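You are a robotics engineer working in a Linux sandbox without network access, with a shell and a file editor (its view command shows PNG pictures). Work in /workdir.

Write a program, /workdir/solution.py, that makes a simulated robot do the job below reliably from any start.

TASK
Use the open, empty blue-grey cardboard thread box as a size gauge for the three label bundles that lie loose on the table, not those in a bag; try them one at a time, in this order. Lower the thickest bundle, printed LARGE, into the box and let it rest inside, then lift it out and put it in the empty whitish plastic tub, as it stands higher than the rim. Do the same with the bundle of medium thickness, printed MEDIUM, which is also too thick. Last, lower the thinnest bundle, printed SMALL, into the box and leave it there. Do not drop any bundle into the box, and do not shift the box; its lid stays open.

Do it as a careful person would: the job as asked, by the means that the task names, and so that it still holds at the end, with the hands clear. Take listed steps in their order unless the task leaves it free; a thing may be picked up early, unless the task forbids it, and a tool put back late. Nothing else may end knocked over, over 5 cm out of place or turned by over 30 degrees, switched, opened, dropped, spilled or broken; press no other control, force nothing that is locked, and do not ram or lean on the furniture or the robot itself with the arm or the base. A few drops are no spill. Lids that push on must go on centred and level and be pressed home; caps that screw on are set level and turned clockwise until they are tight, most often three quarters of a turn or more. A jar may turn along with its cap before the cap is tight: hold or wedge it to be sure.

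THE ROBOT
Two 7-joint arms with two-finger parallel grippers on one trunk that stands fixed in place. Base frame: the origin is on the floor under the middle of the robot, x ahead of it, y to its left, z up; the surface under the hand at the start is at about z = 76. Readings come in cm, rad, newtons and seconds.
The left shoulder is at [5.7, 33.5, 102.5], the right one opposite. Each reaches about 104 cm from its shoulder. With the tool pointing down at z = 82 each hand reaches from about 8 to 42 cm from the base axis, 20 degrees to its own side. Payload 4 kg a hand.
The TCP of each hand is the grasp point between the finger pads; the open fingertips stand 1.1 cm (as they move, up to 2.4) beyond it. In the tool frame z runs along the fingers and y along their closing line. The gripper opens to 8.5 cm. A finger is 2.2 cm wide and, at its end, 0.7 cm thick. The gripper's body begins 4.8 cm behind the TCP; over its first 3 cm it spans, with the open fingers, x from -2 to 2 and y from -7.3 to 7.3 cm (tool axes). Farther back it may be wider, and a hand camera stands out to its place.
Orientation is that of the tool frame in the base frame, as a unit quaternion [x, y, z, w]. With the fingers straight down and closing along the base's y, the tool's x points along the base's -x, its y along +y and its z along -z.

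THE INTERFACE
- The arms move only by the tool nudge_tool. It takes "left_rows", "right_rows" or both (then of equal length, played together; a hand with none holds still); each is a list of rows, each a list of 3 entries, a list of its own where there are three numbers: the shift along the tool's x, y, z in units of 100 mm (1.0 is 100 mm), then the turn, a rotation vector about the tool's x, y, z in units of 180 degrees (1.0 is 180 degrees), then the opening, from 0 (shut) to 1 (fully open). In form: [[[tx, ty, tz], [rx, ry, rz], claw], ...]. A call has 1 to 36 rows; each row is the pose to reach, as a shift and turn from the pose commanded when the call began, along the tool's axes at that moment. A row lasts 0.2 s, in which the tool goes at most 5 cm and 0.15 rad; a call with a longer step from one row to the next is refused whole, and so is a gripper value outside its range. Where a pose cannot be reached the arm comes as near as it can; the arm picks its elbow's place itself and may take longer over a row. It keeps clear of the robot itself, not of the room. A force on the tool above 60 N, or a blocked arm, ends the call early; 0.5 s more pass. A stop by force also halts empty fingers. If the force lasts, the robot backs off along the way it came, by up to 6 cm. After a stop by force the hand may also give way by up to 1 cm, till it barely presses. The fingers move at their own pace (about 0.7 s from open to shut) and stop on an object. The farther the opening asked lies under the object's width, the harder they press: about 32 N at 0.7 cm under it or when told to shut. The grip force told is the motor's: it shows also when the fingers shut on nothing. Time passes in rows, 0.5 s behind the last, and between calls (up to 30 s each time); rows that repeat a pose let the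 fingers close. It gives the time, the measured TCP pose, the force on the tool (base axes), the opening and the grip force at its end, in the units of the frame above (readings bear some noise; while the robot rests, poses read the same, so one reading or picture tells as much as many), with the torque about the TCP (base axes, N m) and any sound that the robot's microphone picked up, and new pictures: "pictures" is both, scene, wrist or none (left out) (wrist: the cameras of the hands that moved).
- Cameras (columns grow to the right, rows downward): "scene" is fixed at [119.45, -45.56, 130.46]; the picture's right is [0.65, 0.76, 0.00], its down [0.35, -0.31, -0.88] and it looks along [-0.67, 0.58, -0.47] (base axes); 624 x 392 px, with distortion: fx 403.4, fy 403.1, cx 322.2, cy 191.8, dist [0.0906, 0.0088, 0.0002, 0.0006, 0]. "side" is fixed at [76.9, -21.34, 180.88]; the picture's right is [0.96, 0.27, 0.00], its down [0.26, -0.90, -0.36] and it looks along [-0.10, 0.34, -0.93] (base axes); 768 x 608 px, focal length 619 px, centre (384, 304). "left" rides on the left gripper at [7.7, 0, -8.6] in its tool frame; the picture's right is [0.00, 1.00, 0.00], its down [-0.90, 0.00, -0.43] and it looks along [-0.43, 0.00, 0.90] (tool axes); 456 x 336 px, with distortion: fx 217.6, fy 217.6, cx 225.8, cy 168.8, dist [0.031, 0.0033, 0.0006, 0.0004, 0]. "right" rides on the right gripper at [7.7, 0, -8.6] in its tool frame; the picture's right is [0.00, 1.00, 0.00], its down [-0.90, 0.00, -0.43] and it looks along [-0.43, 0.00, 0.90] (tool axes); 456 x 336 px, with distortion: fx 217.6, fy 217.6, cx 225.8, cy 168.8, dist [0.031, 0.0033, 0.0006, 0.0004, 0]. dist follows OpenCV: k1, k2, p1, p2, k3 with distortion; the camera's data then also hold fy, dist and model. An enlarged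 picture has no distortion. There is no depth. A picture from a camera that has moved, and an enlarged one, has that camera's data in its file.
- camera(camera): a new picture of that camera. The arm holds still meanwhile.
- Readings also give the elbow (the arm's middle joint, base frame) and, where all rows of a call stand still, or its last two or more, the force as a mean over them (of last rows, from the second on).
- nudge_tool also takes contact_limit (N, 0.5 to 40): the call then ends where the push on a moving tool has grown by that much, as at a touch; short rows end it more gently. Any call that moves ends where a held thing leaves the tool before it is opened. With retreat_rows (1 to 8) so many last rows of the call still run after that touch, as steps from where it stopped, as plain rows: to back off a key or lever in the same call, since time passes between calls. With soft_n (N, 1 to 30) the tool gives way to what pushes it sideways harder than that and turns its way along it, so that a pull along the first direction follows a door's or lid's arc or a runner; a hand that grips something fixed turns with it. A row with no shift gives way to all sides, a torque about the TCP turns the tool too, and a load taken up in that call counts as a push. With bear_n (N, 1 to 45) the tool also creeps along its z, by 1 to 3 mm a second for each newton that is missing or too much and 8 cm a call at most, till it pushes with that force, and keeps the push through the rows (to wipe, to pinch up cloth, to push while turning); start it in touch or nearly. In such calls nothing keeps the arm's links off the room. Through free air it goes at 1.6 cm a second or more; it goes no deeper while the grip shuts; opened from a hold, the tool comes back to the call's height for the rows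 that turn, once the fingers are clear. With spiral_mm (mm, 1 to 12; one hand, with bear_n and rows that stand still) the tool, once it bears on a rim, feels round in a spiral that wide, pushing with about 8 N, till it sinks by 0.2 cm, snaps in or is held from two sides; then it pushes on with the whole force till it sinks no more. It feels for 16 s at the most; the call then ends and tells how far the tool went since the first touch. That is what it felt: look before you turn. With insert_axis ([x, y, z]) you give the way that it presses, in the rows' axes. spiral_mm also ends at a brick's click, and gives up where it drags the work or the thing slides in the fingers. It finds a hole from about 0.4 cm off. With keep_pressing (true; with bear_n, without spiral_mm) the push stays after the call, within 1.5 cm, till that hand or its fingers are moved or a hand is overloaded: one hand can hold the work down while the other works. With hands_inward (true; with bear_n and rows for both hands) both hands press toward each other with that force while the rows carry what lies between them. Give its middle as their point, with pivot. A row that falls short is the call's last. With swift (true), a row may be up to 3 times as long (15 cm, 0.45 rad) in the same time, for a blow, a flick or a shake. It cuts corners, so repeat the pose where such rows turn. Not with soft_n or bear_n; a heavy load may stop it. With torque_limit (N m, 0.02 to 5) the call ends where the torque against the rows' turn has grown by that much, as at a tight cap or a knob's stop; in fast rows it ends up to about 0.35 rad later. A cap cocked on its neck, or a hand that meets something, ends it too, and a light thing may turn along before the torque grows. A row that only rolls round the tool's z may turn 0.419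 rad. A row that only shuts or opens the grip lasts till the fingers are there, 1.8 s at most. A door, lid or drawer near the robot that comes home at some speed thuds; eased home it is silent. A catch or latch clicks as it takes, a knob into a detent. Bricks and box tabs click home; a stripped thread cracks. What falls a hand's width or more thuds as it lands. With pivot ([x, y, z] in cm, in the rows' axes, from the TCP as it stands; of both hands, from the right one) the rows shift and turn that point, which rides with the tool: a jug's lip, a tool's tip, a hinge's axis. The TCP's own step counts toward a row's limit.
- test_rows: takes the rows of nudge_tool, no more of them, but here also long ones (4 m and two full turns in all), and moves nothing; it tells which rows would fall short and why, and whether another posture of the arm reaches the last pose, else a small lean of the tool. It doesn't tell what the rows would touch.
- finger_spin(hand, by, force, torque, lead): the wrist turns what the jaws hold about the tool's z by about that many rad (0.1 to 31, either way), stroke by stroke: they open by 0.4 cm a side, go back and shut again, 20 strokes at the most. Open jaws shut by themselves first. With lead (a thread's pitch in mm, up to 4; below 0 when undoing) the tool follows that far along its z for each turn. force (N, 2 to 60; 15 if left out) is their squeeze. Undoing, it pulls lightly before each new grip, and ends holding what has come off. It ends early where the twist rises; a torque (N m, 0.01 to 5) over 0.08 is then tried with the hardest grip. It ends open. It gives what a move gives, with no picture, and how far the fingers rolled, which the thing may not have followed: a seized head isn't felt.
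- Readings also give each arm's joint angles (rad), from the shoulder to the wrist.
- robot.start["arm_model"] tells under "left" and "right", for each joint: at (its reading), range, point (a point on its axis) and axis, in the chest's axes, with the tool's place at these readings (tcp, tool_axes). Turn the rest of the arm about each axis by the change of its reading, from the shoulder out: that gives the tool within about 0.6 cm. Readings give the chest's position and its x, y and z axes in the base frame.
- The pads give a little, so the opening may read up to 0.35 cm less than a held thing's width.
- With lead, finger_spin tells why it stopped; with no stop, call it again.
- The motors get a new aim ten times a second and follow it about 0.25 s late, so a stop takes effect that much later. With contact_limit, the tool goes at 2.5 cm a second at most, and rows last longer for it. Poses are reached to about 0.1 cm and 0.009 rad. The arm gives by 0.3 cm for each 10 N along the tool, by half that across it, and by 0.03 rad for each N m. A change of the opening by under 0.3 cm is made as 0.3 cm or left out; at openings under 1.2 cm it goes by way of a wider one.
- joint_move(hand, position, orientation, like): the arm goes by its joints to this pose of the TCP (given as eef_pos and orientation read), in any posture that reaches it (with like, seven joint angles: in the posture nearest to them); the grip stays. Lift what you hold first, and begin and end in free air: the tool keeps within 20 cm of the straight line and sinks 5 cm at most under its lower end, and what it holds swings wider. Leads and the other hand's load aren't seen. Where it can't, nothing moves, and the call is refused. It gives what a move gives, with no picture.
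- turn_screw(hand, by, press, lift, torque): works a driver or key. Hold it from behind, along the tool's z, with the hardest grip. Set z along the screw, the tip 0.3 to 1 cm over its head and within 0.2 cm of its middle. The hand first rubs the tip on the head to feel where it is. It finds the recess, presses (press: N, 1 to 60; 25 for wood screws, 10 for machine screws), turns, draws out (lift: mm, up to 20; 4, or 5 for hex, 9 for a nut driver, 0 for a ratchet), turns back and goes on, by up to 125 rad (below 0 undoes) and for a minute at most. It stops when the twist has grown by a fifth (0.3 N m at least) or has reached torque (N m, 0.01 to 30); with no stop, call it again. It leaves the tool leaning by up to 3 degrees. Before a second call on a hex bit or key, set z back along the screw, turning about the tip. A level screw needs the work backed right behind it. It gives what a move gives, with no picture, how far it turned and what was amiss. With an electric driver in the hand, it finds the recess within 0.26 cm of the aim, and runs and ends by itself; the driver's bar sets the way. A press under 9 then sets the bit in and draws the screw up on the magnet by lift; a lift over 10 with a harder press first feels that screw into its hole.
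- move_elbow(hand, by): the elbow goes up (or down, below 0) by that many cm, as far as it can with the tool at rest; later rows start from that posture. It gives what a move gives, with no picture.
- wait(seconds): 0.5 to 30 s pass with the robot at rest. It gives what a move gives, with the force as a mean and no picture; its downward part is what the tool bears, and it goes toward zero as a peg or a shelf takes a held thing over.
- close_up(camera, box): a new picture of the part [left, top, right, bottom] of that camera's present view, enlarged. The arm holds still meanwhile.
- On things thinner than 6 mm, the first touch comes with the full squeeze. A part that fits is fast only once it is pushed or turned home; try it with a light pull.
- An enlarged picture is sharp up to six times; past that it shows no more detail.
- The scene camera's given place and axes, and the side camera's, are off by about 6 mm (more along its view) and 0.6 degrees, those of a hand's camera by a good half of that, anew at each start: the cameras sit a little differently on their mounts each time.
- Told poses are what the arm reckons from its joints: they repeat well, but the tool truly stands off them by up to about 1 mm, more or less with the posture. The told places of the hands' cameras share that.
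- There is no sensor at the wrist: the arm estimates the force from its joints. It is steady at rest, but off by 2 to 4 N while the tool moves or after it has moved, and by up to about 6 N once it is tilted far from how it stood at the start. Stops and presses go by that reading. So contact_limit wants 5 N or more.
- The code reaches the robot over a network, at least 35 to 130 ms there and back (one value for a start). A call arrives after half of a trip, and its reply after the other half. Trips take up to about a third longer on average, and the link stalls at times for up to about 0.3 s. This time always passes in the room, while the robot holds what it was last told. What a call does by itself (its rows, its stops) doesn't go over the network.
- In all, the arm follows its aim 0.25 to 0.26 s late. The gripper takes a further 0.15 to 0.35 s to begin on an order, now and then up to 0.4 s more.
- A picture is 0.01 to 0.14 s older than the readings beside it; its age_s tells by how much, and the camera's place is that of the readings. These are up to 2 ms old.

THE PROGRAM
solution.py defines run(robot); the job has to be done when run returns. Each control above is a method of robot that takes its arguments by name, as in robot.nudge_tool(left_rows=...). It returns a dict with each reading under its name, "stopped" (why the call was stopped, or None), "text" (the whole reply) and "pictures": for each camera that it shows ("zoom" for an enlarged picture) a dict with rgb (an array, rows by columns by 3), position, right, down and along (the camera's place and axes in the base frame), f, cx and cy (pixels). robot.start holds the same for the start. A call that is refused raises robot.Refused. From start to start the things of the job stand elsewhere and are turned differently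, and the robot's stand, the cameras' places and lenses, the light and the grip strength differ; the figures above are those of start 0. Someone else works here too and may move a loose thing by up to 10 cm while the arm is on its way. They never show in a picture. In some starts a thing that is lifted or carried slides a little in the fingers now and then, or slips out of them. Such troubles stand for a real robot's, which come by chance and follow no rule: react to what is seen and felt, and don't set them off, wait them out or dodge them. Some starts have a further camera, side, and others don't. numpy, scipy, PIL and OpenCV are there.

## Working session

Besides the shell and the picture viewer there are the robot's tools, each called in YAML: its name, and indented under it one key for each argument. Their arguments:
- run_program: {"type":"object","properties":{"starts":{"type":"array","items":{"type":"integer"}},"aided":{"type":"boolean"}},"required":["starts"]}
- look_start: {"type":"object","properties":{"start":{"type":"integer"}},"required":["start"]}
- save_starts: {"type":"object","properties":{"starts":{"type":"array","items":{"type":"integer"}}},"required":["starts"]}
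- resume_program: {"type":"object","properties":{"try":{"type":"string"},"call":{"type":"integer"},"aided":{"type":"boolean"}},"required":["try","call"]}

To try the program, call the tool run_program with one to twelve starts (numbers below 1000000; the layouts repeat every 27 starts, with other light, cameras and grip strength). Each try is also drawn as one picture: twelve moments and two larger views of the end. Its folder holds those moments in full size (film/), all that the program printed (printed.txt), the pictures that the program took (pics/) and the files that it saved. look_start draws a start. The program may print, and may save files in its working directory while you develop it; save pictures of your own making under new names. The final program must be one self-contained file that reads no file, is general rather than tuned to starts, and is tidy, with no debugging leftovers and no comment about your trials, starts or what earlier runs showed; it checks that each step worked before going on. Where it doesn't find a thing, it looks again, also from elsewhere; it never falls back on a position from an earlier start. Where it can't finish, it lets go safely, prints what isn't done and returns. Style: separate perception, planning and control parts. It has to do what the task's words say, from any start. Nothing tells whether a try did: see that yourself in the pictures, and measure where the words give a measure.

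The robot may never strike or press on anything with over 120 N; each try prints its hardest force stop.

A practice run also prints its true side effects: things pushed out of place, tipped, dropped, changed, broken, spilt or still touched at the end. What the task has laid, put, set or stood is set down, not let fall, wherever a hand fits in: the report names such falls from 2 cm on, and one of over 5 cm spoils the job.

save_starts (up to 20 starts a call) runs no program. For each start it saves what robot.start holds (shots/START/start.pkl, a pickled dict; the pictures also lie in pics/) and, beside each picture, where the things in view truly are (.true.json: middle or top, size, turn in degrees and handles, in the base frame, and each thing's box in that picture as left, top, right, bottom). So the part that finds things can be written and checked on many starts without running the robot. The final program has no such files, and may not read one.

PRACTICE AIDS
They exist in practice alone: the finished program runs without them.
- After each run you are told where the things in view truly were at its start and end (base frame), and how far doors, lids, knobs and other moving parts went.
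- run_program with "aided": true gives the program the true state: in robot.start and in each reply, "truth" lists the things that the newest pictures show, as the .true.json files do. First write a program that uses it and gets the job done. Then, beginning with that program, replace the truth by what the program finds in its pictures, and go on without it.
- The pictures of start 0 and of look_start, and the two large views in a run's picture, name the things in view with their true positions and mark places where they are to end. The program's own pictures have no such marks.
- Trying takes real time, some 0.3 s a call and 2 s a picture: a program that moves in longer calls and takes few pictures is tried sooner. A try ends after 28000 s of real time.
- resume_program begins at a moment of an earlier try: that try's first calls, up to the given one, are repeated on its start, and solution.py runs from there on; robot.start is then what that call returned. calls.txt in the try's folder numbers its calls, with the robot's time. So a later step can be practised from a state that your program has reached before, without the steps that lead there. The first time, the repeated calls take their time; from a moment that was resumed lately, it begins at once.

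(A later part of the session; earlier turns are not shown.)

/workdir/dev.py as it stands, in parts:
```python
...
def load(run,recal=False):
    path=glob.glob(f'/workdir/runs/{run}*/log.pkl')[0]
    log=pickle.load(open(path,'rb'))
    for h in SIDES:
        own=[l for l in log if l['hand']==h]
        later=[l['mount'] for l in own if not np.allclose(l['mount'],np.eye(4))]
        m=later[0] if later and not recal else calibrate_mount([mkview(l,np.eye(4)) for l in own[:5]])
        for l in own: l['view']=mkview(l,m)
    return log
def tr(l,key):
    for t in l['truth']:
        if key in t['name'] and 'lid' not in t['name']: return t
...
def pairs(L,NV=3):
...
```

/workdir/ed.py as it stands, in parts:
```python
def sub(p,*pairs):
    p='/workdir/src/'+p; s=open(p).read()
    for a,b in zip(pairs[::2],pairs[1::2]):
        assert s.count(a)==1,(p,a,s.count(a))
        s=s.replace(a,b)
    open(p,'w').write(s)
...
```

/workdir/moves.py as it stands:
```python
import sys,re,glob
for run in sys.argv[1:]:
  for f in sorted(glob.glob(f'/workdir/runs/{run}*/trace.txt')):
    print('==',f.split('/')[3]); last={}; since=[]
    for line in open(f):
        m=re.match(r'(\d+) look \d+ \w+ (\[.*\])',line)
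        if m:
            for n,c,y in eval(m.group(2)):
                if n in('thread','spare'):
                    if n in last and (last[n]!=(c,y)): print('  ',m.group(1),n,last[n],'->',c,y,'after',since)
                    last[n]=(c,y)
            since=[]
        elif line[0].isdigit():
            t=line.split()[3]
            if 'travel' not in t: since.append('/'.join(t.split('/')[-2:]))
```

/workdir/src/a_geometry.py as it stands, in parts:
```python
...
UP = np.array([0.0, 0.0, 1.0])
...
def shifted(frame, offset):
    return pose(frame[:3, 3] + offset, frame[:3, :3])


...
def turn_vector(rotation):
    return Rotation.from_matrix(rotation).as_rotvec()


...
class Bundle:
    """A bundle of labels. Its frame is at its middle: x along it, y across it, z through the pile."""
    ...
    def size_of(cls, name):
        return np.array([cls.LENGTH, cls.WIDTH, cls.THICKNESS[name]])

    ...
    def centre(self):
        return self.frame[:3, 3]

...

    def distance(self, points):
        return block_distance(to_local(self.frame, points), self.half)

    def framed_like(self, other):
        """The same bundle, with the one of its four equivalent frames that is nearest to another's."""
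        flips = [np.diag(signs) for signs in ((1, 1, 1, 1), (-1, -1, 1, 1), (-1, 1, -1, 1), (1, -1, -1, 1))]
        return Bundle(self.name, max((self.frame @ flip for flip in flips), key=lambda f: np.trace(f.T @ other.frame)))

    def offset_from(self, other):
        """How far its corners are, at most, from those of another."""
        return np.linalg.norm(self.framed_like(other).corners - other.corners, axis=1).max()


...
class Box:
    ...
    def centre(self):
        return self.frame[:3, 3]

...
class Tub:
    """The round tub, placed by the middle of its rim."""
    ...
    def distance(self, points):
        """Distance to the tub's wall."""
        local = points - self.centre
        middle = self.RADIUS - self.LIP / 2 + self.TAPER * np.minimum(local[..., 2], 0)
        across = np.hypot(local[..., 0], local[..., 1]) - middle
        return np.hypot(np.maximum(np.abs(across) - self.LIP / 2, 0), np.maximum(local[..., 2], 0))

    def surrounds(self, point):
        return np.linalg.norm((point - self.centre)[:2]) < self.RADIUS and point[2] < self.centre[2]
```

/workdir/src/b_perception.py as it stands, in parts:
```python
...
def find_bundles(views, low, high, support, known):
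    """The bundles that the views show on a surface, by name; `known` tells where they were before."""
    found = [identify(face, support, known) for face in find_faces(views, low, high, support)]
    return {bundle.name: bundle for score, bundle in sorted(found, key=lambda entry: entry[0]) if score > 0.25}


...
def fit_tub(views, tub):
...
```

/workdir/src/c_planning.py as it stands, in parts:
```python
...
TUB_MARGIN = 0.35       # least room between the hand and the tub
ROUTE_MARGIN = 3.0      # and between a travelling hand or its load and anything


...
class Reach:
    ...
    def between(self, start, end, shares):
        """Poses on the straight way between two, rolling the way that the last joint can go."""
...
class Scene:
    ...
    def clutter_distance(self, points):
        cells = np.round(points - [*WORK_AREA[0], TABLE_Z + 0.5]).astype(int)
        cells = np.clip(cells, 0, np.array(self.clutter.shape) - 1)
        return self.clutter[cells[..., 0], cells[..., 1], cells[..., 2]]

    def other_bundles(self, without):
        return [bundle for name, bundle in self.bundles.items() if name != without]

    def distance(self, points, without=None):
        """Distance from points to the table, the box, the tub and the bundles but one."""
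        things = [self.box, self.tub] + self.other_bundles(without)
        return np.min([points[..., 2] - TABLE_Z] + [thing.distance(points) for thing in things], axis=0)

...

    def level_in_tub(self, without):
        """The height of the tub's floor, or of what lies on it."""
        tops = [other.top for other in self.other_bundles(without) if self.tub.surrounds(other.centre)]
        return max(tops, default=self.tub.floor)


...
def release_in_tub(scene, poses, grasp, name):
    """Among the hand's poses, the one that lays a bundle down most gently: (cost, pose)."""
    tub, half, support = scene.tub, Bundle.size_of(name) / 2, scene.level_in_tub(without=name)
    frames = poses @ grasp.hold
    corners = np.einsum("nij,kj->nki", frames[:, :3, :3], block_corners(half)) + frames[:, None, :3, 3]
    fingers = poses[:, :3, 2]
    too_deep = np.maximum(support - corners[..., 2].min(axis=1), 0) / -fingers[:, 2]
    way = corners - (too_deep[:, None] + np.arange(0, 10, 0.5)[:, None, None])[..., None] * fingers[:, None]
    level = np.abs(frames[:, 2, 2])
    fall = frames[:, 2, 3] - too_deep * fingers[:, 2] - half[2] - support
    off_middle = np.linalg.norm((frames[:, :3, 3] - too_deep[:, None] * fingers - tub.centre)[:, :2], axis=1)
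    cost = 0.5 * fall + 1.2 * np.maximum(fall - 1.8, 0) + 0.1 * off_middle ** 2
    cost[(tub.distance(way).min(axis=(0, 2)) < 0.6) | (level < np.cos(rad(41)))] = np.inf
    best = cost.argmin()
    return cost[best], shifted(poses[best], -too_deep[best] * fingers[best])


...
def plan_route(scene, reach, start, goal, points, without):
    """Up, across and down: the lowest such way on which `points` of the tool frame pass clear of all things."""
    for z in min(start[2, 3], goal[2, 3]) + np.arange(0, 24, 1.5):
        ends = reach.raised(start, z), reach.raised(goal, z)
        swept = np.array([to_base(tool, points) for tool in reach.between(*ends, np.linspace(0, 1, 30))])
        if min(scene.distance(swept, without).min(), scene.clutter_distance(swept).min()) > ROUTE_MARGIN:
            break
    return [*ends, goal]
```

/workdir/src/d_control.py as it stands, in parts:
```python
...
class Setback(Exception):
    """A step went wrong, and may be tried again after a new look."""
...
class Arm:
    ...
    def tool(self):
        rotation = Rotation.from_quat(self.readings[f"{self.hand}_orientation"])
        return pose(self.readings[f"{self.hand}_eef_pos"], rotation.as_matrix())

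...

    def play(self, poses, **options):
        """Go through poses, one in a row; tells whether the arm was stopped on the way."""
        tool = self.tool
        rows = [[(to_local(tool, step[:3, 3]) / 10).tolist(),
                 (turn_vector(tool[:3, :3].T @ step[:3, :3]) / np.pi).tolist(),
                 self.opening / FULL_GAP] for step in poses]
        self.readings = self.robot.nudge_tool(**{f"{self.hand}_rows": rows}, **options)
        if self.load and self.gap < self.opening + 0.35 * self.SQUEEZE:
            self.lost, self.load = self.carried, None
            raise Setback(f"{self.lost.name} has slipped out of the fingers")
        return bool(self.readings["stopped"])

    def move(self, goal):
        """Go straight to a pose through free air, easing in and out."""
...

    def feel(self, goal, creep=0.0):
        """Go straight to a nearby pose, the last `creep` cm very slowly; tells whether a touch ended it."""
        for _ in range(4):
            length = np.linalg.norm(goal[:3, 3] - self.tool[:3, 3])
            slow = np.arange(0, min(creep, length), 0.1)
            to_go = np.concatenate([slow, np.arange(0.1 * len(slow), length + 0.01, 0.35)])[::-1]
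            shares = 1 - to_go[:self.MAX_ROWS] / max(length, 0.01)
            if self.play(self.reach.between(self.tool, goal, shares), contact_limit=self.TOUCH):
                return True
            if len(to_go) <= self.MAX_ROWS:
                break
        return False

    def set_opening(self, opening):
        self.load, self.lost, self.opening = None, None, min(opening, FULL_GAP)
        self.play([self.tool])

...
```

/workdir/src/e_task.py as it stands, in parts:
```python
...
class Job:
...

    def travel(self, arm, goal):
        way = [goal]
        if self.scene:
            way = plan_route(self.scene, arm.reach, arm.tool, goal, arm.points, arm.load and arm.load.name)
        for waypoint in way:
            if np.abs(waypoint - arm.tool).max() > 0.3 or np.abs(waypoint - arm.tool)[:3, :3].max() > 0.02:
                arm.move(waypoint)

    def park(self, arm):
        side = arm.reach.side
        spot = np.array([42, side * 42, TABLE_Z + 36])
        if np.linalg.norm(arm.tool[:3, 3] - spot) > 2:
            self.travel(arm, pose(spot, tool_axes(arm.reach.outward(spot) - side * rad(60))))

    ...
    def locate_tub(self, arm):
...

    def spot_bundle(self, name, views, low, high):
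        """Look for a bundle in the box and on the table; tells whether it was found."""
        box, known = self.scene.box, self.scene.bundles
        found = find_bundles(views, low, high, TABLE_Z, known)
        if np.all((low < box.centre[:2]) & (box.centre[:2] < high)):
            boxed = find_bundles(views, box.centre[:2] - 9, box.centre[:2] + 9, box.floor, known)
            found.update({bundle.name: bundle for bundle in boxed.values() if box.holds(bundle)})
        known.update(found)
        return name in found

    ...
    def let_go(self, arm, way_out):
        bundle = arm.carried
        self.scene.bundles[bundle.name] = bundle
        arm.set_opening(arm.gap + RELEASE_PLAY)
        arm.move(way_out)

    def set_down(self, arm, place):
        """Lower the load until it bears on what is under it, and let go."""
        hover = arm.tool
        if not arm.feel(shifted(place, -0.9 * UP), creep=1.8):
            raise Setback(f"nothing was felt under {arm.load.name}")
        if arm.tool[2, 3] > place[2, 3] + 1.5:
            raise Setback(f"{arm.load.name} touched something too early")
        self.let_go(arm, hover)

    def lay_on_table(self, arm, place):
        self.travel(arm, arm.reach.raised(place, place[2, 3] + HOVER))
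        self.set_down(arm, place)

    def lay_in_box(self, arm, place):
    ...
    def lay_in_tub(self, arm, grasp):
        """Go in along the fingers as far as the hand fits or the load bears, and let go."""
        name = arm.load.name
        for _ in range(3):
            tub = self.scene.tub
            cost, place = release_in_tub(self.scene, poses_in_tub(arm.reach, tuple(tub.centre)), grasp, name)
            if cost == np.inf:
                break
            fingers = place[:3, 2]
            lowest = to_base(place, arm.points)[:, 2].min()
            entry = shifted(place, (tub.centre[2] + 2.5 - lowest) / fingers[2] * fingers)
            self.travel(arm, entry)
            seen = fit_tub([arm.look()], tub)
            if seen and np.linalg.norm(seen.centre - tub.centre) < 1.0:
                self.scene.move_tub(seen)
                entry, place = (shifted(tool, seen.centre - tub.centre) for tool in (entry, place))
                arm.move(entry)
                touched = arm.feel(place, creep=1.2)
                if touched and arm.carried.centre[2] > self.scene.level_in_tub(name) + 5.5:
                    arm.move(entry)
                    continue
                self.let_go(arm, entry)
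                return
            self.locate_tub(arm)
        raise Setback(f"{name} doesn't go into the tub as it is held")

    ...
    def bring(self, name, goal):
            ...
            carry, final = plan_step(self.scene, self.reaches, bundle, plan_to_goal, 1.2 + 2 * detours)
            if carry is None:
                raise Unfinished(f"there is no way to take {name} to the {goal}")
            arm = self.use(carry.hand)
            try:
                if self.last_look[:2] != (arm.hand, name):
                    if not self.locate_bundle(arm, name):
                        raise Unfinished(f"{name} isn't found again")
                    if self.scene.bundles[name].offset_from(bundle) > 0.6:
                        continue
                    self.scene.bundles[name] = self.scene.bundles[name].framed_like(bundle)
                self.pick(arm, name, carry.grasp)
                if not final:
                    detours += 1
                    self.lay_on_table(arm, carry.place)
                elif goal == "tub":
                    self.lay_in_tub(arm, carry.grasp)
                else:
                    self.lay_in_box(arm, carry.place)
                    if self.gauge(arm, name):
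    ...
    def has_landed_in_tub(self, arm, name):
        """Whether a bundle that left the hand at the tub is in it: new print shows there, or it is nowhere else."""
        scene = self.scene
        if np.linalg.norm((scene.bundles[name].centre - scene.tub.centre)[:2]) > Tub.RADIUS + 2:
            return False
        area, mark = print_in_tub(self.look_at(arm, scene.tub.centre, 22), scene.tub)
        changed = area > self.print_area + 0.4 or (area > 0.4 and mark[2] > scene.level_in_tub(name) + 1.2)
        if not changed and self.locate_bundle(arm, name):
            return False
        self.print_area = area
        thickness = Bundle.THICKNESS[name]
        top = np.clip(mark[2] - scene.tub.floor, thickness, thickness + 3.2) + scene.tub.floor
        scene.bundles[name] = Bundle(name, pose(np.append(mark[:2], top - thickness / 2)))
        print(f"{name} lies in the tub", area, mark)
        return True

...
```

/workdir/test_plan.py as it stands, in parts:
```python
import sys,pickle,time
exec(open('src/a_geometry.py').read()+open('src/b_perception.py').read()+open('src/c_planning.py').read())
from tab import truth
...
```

View /workdir/runs/010_start12/film.png

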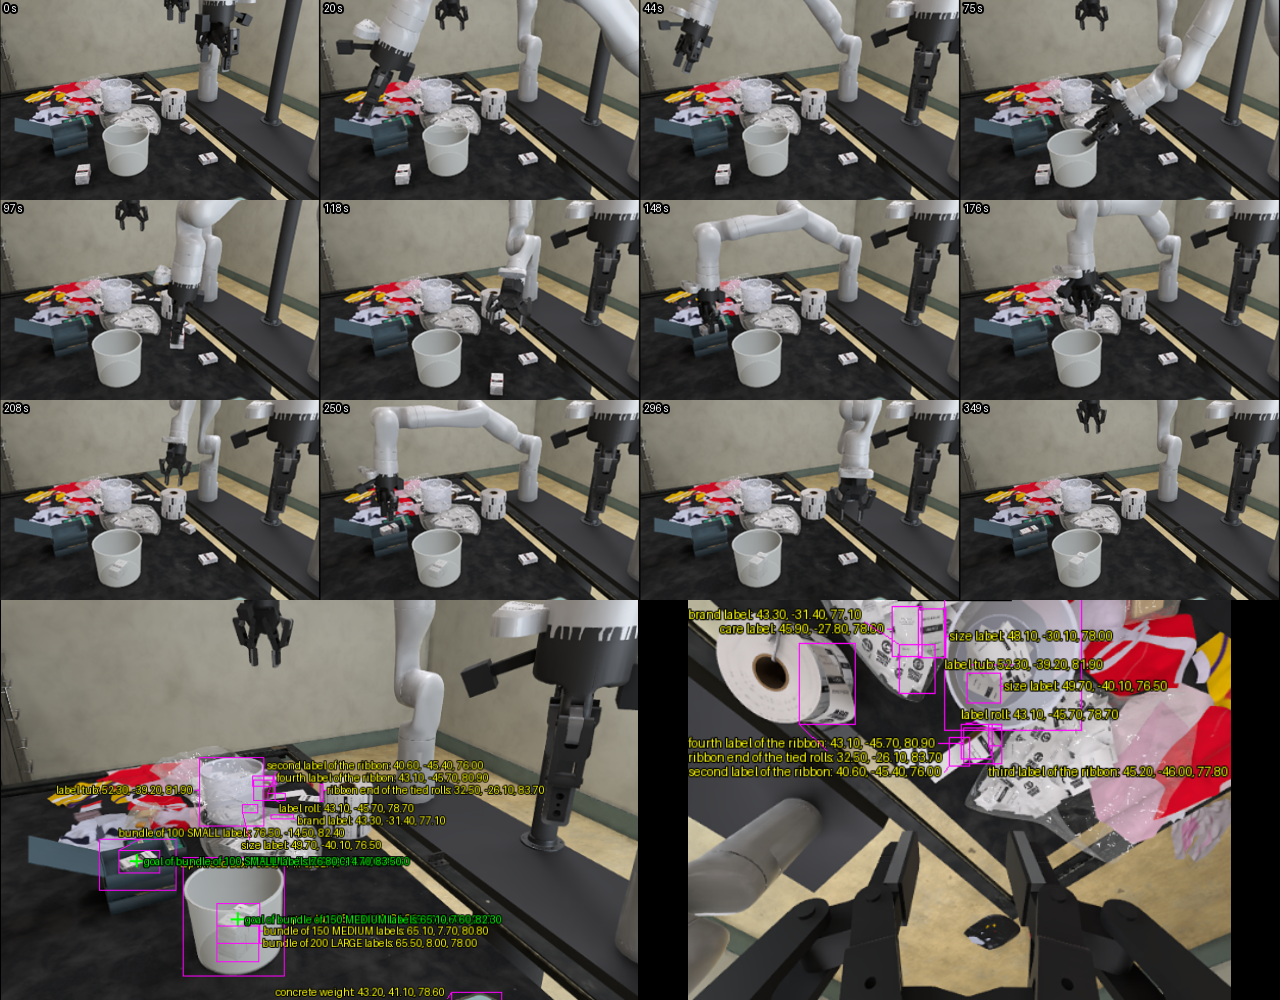

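```bash
cd /workdir
python3 - <<'E'
import sys; sys.path.insert(0,'/workdir')
from ed import *
sub('c_planning.py','''ROUTE_MARGIN = 3.0      # and between a travelling hand or its load and anything
''','''ROUTE_MARGIN = 2.5      # and between a travelling hand or its load and anything
STRAY = 10.0            # how far someone may have moved a loose thing
''','''        if min(scene.distance(swept, without).min(), scene.clutter_distance(swept).min()) > ROUTE_MARGIN:
            break
''','''        room = [scene.distance(swept, without), scene.clutter_distance(swept), scene.tub.distance(swept, STRAY)]
        if np.min(room) > ROUTE_MARGIN:
            break
''',
'''    tub, half, support = scene.tub, Bundle.size_of(name) / 2, scene.level_in_tub(without=name)
''','''    tub, half = scene.tub, Bundle.size_of(name) / 2
    *middle, support = scene.seat_in_tub(without=name)
''','''    off_middle = np.linalg.norm((frames[:, :3, 3] - too_deep[:, None] * fingers - tub.centre)[:, :2], axis=1)''',
'''    off_middle = np.linalg.norm((frames[:, :3, 3] - too_deep[:, None] * fingers)[:, :2] - middle, axis=1)''',
'''    def level_in_tub(self, without):
        """The height of the tub's floor, or of what lies on it."""
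        tops = [other.top for other in self.other_bundles(without) if self.tub.surrounds(other.centre)]
        return max(tops, default=self.tub.floor)
''','''    def seat_in_tub(self, without):
        """The middle of the tub's floor, or of the top of what lies on it."""
        for other in self.other_bundles(without):
            if self.tub.surrounds(other.centre):
                return np.append(other.centre[:2], other.top)
        return np.append(self.tub.centre[:2], self.tub.floor)
''')
sub('a_geometry.py','''    def distance(self, points):
        """Distance to the tub's wall."""
''','''    def distance(self, points, stray=0.0):
        """Distance to the tub's wall, wherever within `stray` of its place the tub may be."""
''','np.abs(across) - self.LIP / 2, 0)','np.abs(across) - self.LIP / 2 - stray, 0)')
sub('e_task.py','self.scene.level_in_tub(name) + 5.5','self.scene.seat_in_tub(name)[2] + 5.5','mark[2] > scene.level_in_tub(name) + 1.2','mark[2] > scene.seat_in_tub(name)[2] + 1.2')
between('e_task.py','    def travel','    def park','''    def travel(self, arm, goal):
        """Go to a pose: over the things on the table, and feeling the way down among them."""
        over_start = over_goal = goal
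        if self.scene:
            name = arm.load.name if arm.load else None
            over_start, over_goal = plan_route(self.scene, arm.reach, arm.tool, goal, arm.points, name)
        for waypoint in (over_start, over_goal):
            if not arm.is_at(waypoint):
                arm.move(waypoint)
        if not arm.is_at(goal) and arm.feel(goal):
            raise Setback(f"the {arm.hand} hand touched something on its way down")

''')
sub('c_planning.py','''    """Up, across and down: the lowest such way on which `points` of the tool frame pass clear of all things."""''',
'''    """The lowest poses over a start and a goal between which `points` of the tool frame pass clear of all things."""''',
'    return [*ends, goal]\n','    return ends\n')
sub('d_control.py','''    def play(self, poses''','''    def is_at(self, goal):
        apart = np.linalg.inv(self.tool) @ goal
        return np.linalg.norm(apart[:3, 3]) < 0.35 and np.linalg.norm(turn_vector(apart[:3, :3])) < 0.02

    def play(self, poses''')
between('d_control.py','    def feel','    def set_opening','''    def feel(self, goal, creep=0.0):
        """Go straight to a nearby pose, the last `creep` cm very slowly; tells whether a touch ended it."""
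        length = np.linalg.norm(goal[:3, 3] - self.tool[:3, 3])
        slow = np.arange(0, min(creep, length), 0.08)
        to_go = np.concatenate([slow, np.arange(0.08 * len(slow), length + 0.01, 0.4)])[::-1]
        way = self.reach.between(self.tool, goal, 1 - to_go / max(length, 0.01))
        for first in range(0, len(way), self.MAX_ROWS):
            if self.play(way[first:first + self.MAX_ROWS], contact_limit=self.TOUCH):
                return True
            if not self.is_at(way[:first + self.MAX_ROWS][-1], 1.5):
                raise Setback(f"the {self.hand} arm falls short")
        return False

''')
sub('d_control.py','''    def is_at(self, goal):
        apart = np.linalg.inv(self.tool) @ goal
        return np.linalg.norm(apart[:3, 3]) < 0.35 and np.linalg.norm(turn_vector(apart[:3, :3])) < 0.02
''','''    def is_at(self, goal, within=0.35):
        apart = np.linalg.inv(self.tool) @ goal
        return np.linalg.norm(apart[:3, 3]) < within and np.linalg.norm(turn_vector(apart[:3, :3])) < within / 18
''')
between('e_task.py','    def set_down','    def lay_on_table','''    def set_down(self, arm, place):
        """Lower the load until it bears on what is under it, and let go. An early touch is tried twice."""
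        hover, below = arm.tool, shifted(place, -0.8 * UP)
        touched = arm.feel(below, creep=1.5)
        if touched and arm.tool[2, 3] > place[2, 3] + 0.4:
            touched = arm.feel(below, creep=1.5)
        if not touched:
            raise Setback(f"nothing was felt under {arm.load.name}")
        if arm.tool[2, 3] > place[2, 3] + 1.5:
            raise Setback(f"{arm.load.name} touched something too early")
        self.let_go(arm, hover)

''')
sub('e_task.py','''    def spot_bundle(self''','''    def tub_has_moved(self, arm, views, spot):
        """Whether the tub no longer stands where it was seen, if it might be in the way at a spot."""
        tub = self.scene.tub
        if np.linalg.norm((tub.centre - spot)[:2]) > Tub.RADIUS + STRAY + 10:
            return False
        seen = fit_tub(views, tub)
        if not seen or np.linalg.norm(seen.centre - tub.centre) > 0.6:
            self.locate_tub(arm)
        return np.linalg.norm(self.scene.tub.centre - tub.centre) > 0.6

    def spot_bundle(self''',
'''                    if self.scene.bundles[name].offset_from(bundle) > 0.6:
                        continue
                    self.scene.bundles[name] = self.scene.bundles[name].framed_like(bundle)
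''','''                    seen = self.scene.bundles[name]
                    if self.tub_has_moved(arm, self.last_look[2], seen.centre) or seen.offset_from(bundle) > 0.6:
                        continue
                    self.scene.bundles[name] = seen.framed_like(bundle)
''')
E
cat > /tmp/a.py <<'E'
import sys; sys.path.insert(0,'/workdir')
from dev import *
for run in ('010_start1','010_start3','010_start4','010_start5','010_start6','010_start12'):
    L=load(run+'/../'+run); print(run); E=[]
    for l,V,nm,b in pairs(L):
        c=b.centre; t=np.array(tr(l,'spare')['centre'])+5.9*UP if tr(l,'spare') else None
        F=find_bundles(V,c[:2]-16,c[:2]+16,81.6 if c[2]>81 else 76,{})
        if nm in F: E.append(np.append(F[nm].centre-c,F[nm].offset_from(b)))
        else: print('miss',l['n'],nm,list(F))
        if t is not None and np.linalg.norm((t-c)[:2])<27.4:
            s=fit_tub(V,Tub(t)); print('   tub at',(t-c)[:2],s and s.centre-t)
    print(' ',len(E),np.mean(E,0),np.abs(E).max(0))
E
sed -i "s#glob.glob(f'/workdir/runs/{run}\*/log.pkl')\[0\]#sorted(glob.glob(f'/workdir/runs/{run}*/log.pkl'),key=len)[0]#" dev.py; sed -i "s#load(run+'/../'+run)#load(run)#" /tmp/a.py; python3 /tmp/a.py; ./build.sh
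```

```text
010_start1
   tub at [18.5  9.8] None
  8 [-0.19 -0.02 -0.04  0.26] [0.25 0.1  0.1  0.32]
010_start3
  9 [-0.02  0.07 -0.01  0.16] [0.15 0.15 0.06 0.26]
010_start4
   tub at [26.7  6.1] None
   tub at [20.5  0. ] None
   tub at [14.8 15.2] None
   tub at [14.9 15.3] None
miss 51 SMALL []
miss 54 SMALL []
  9 [-0.01 -0.06 -0.    0.12] [0.1  0.1  0.07 0.21]
010_start5
   tub at [ 0.1 21.2] [-0.15  0.24 -0.06]
   tub at [-8.7 19.9] [-0.15  0.24 -0.08]
miss 43 MEDIUM []
   tub at [-1.  -0.7] None
miss 46 MEDIUM []
   tub at [-1.  -0.7] None
   tub at [25.1 -3.5] None
  7 [-0.15  0.13 -0.03  0.24] [0.3  0.15 0.07 0.37]
010_start6
miss 30 SMALL []
miss 33 SMALL []
  8 [-0.09 -0.13 -0.01  0.23] [0.25 0.25 0.09 0.29]
010_start12
   tub at [-14.3  -0.7] None
   tub at [ 13.1 -13.5] [-0.11  0.03 -0.1 ]
   tub at [-11.3  22.2] [-0.11  0.18 -0.1 ]
   tub at [-11.2  22.3] [-0.12  0.22 -0.15]
   tub at [-11.4  22.1] [-0.13  0.2  -0.13]
  7 [-0.07  0.14 -0.02  0.24] [0.15 0.25 0.08 0.38]
1487 solution.py
```

```bash
cd /workdir; wc -l src/*.py; cat build.sh; ls runs
```

```text
  233 src/a_geometry.py
  385 src/b_perception.py
  375 src/c_planning.py
  109 src/d_control.py
  330 src/e_task.py
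   55 src/z_debug.py
 1487 total
#!/bin/sh
cd /workdir
if [ "$1" = final ]; then cat src/[a-e]_*.py > solution.py; else cat src/[a-e]_*.py src/z_debug.py > solution.py; fi
python3 -m pyflakes solution.py 2>/dev/null; python3 -c "import ast;ast.parse(open('/workdir/solution.py').read())"; wc -l solution.py
003_start2
004_start2
005_start2
006_start2
007_start12
007_start17
007_start3
007_start5
008_start0
009_start0
009_start1
009_start2
010_start1
010_start12
010_start3
010_start4
010_start5
010_start6
```

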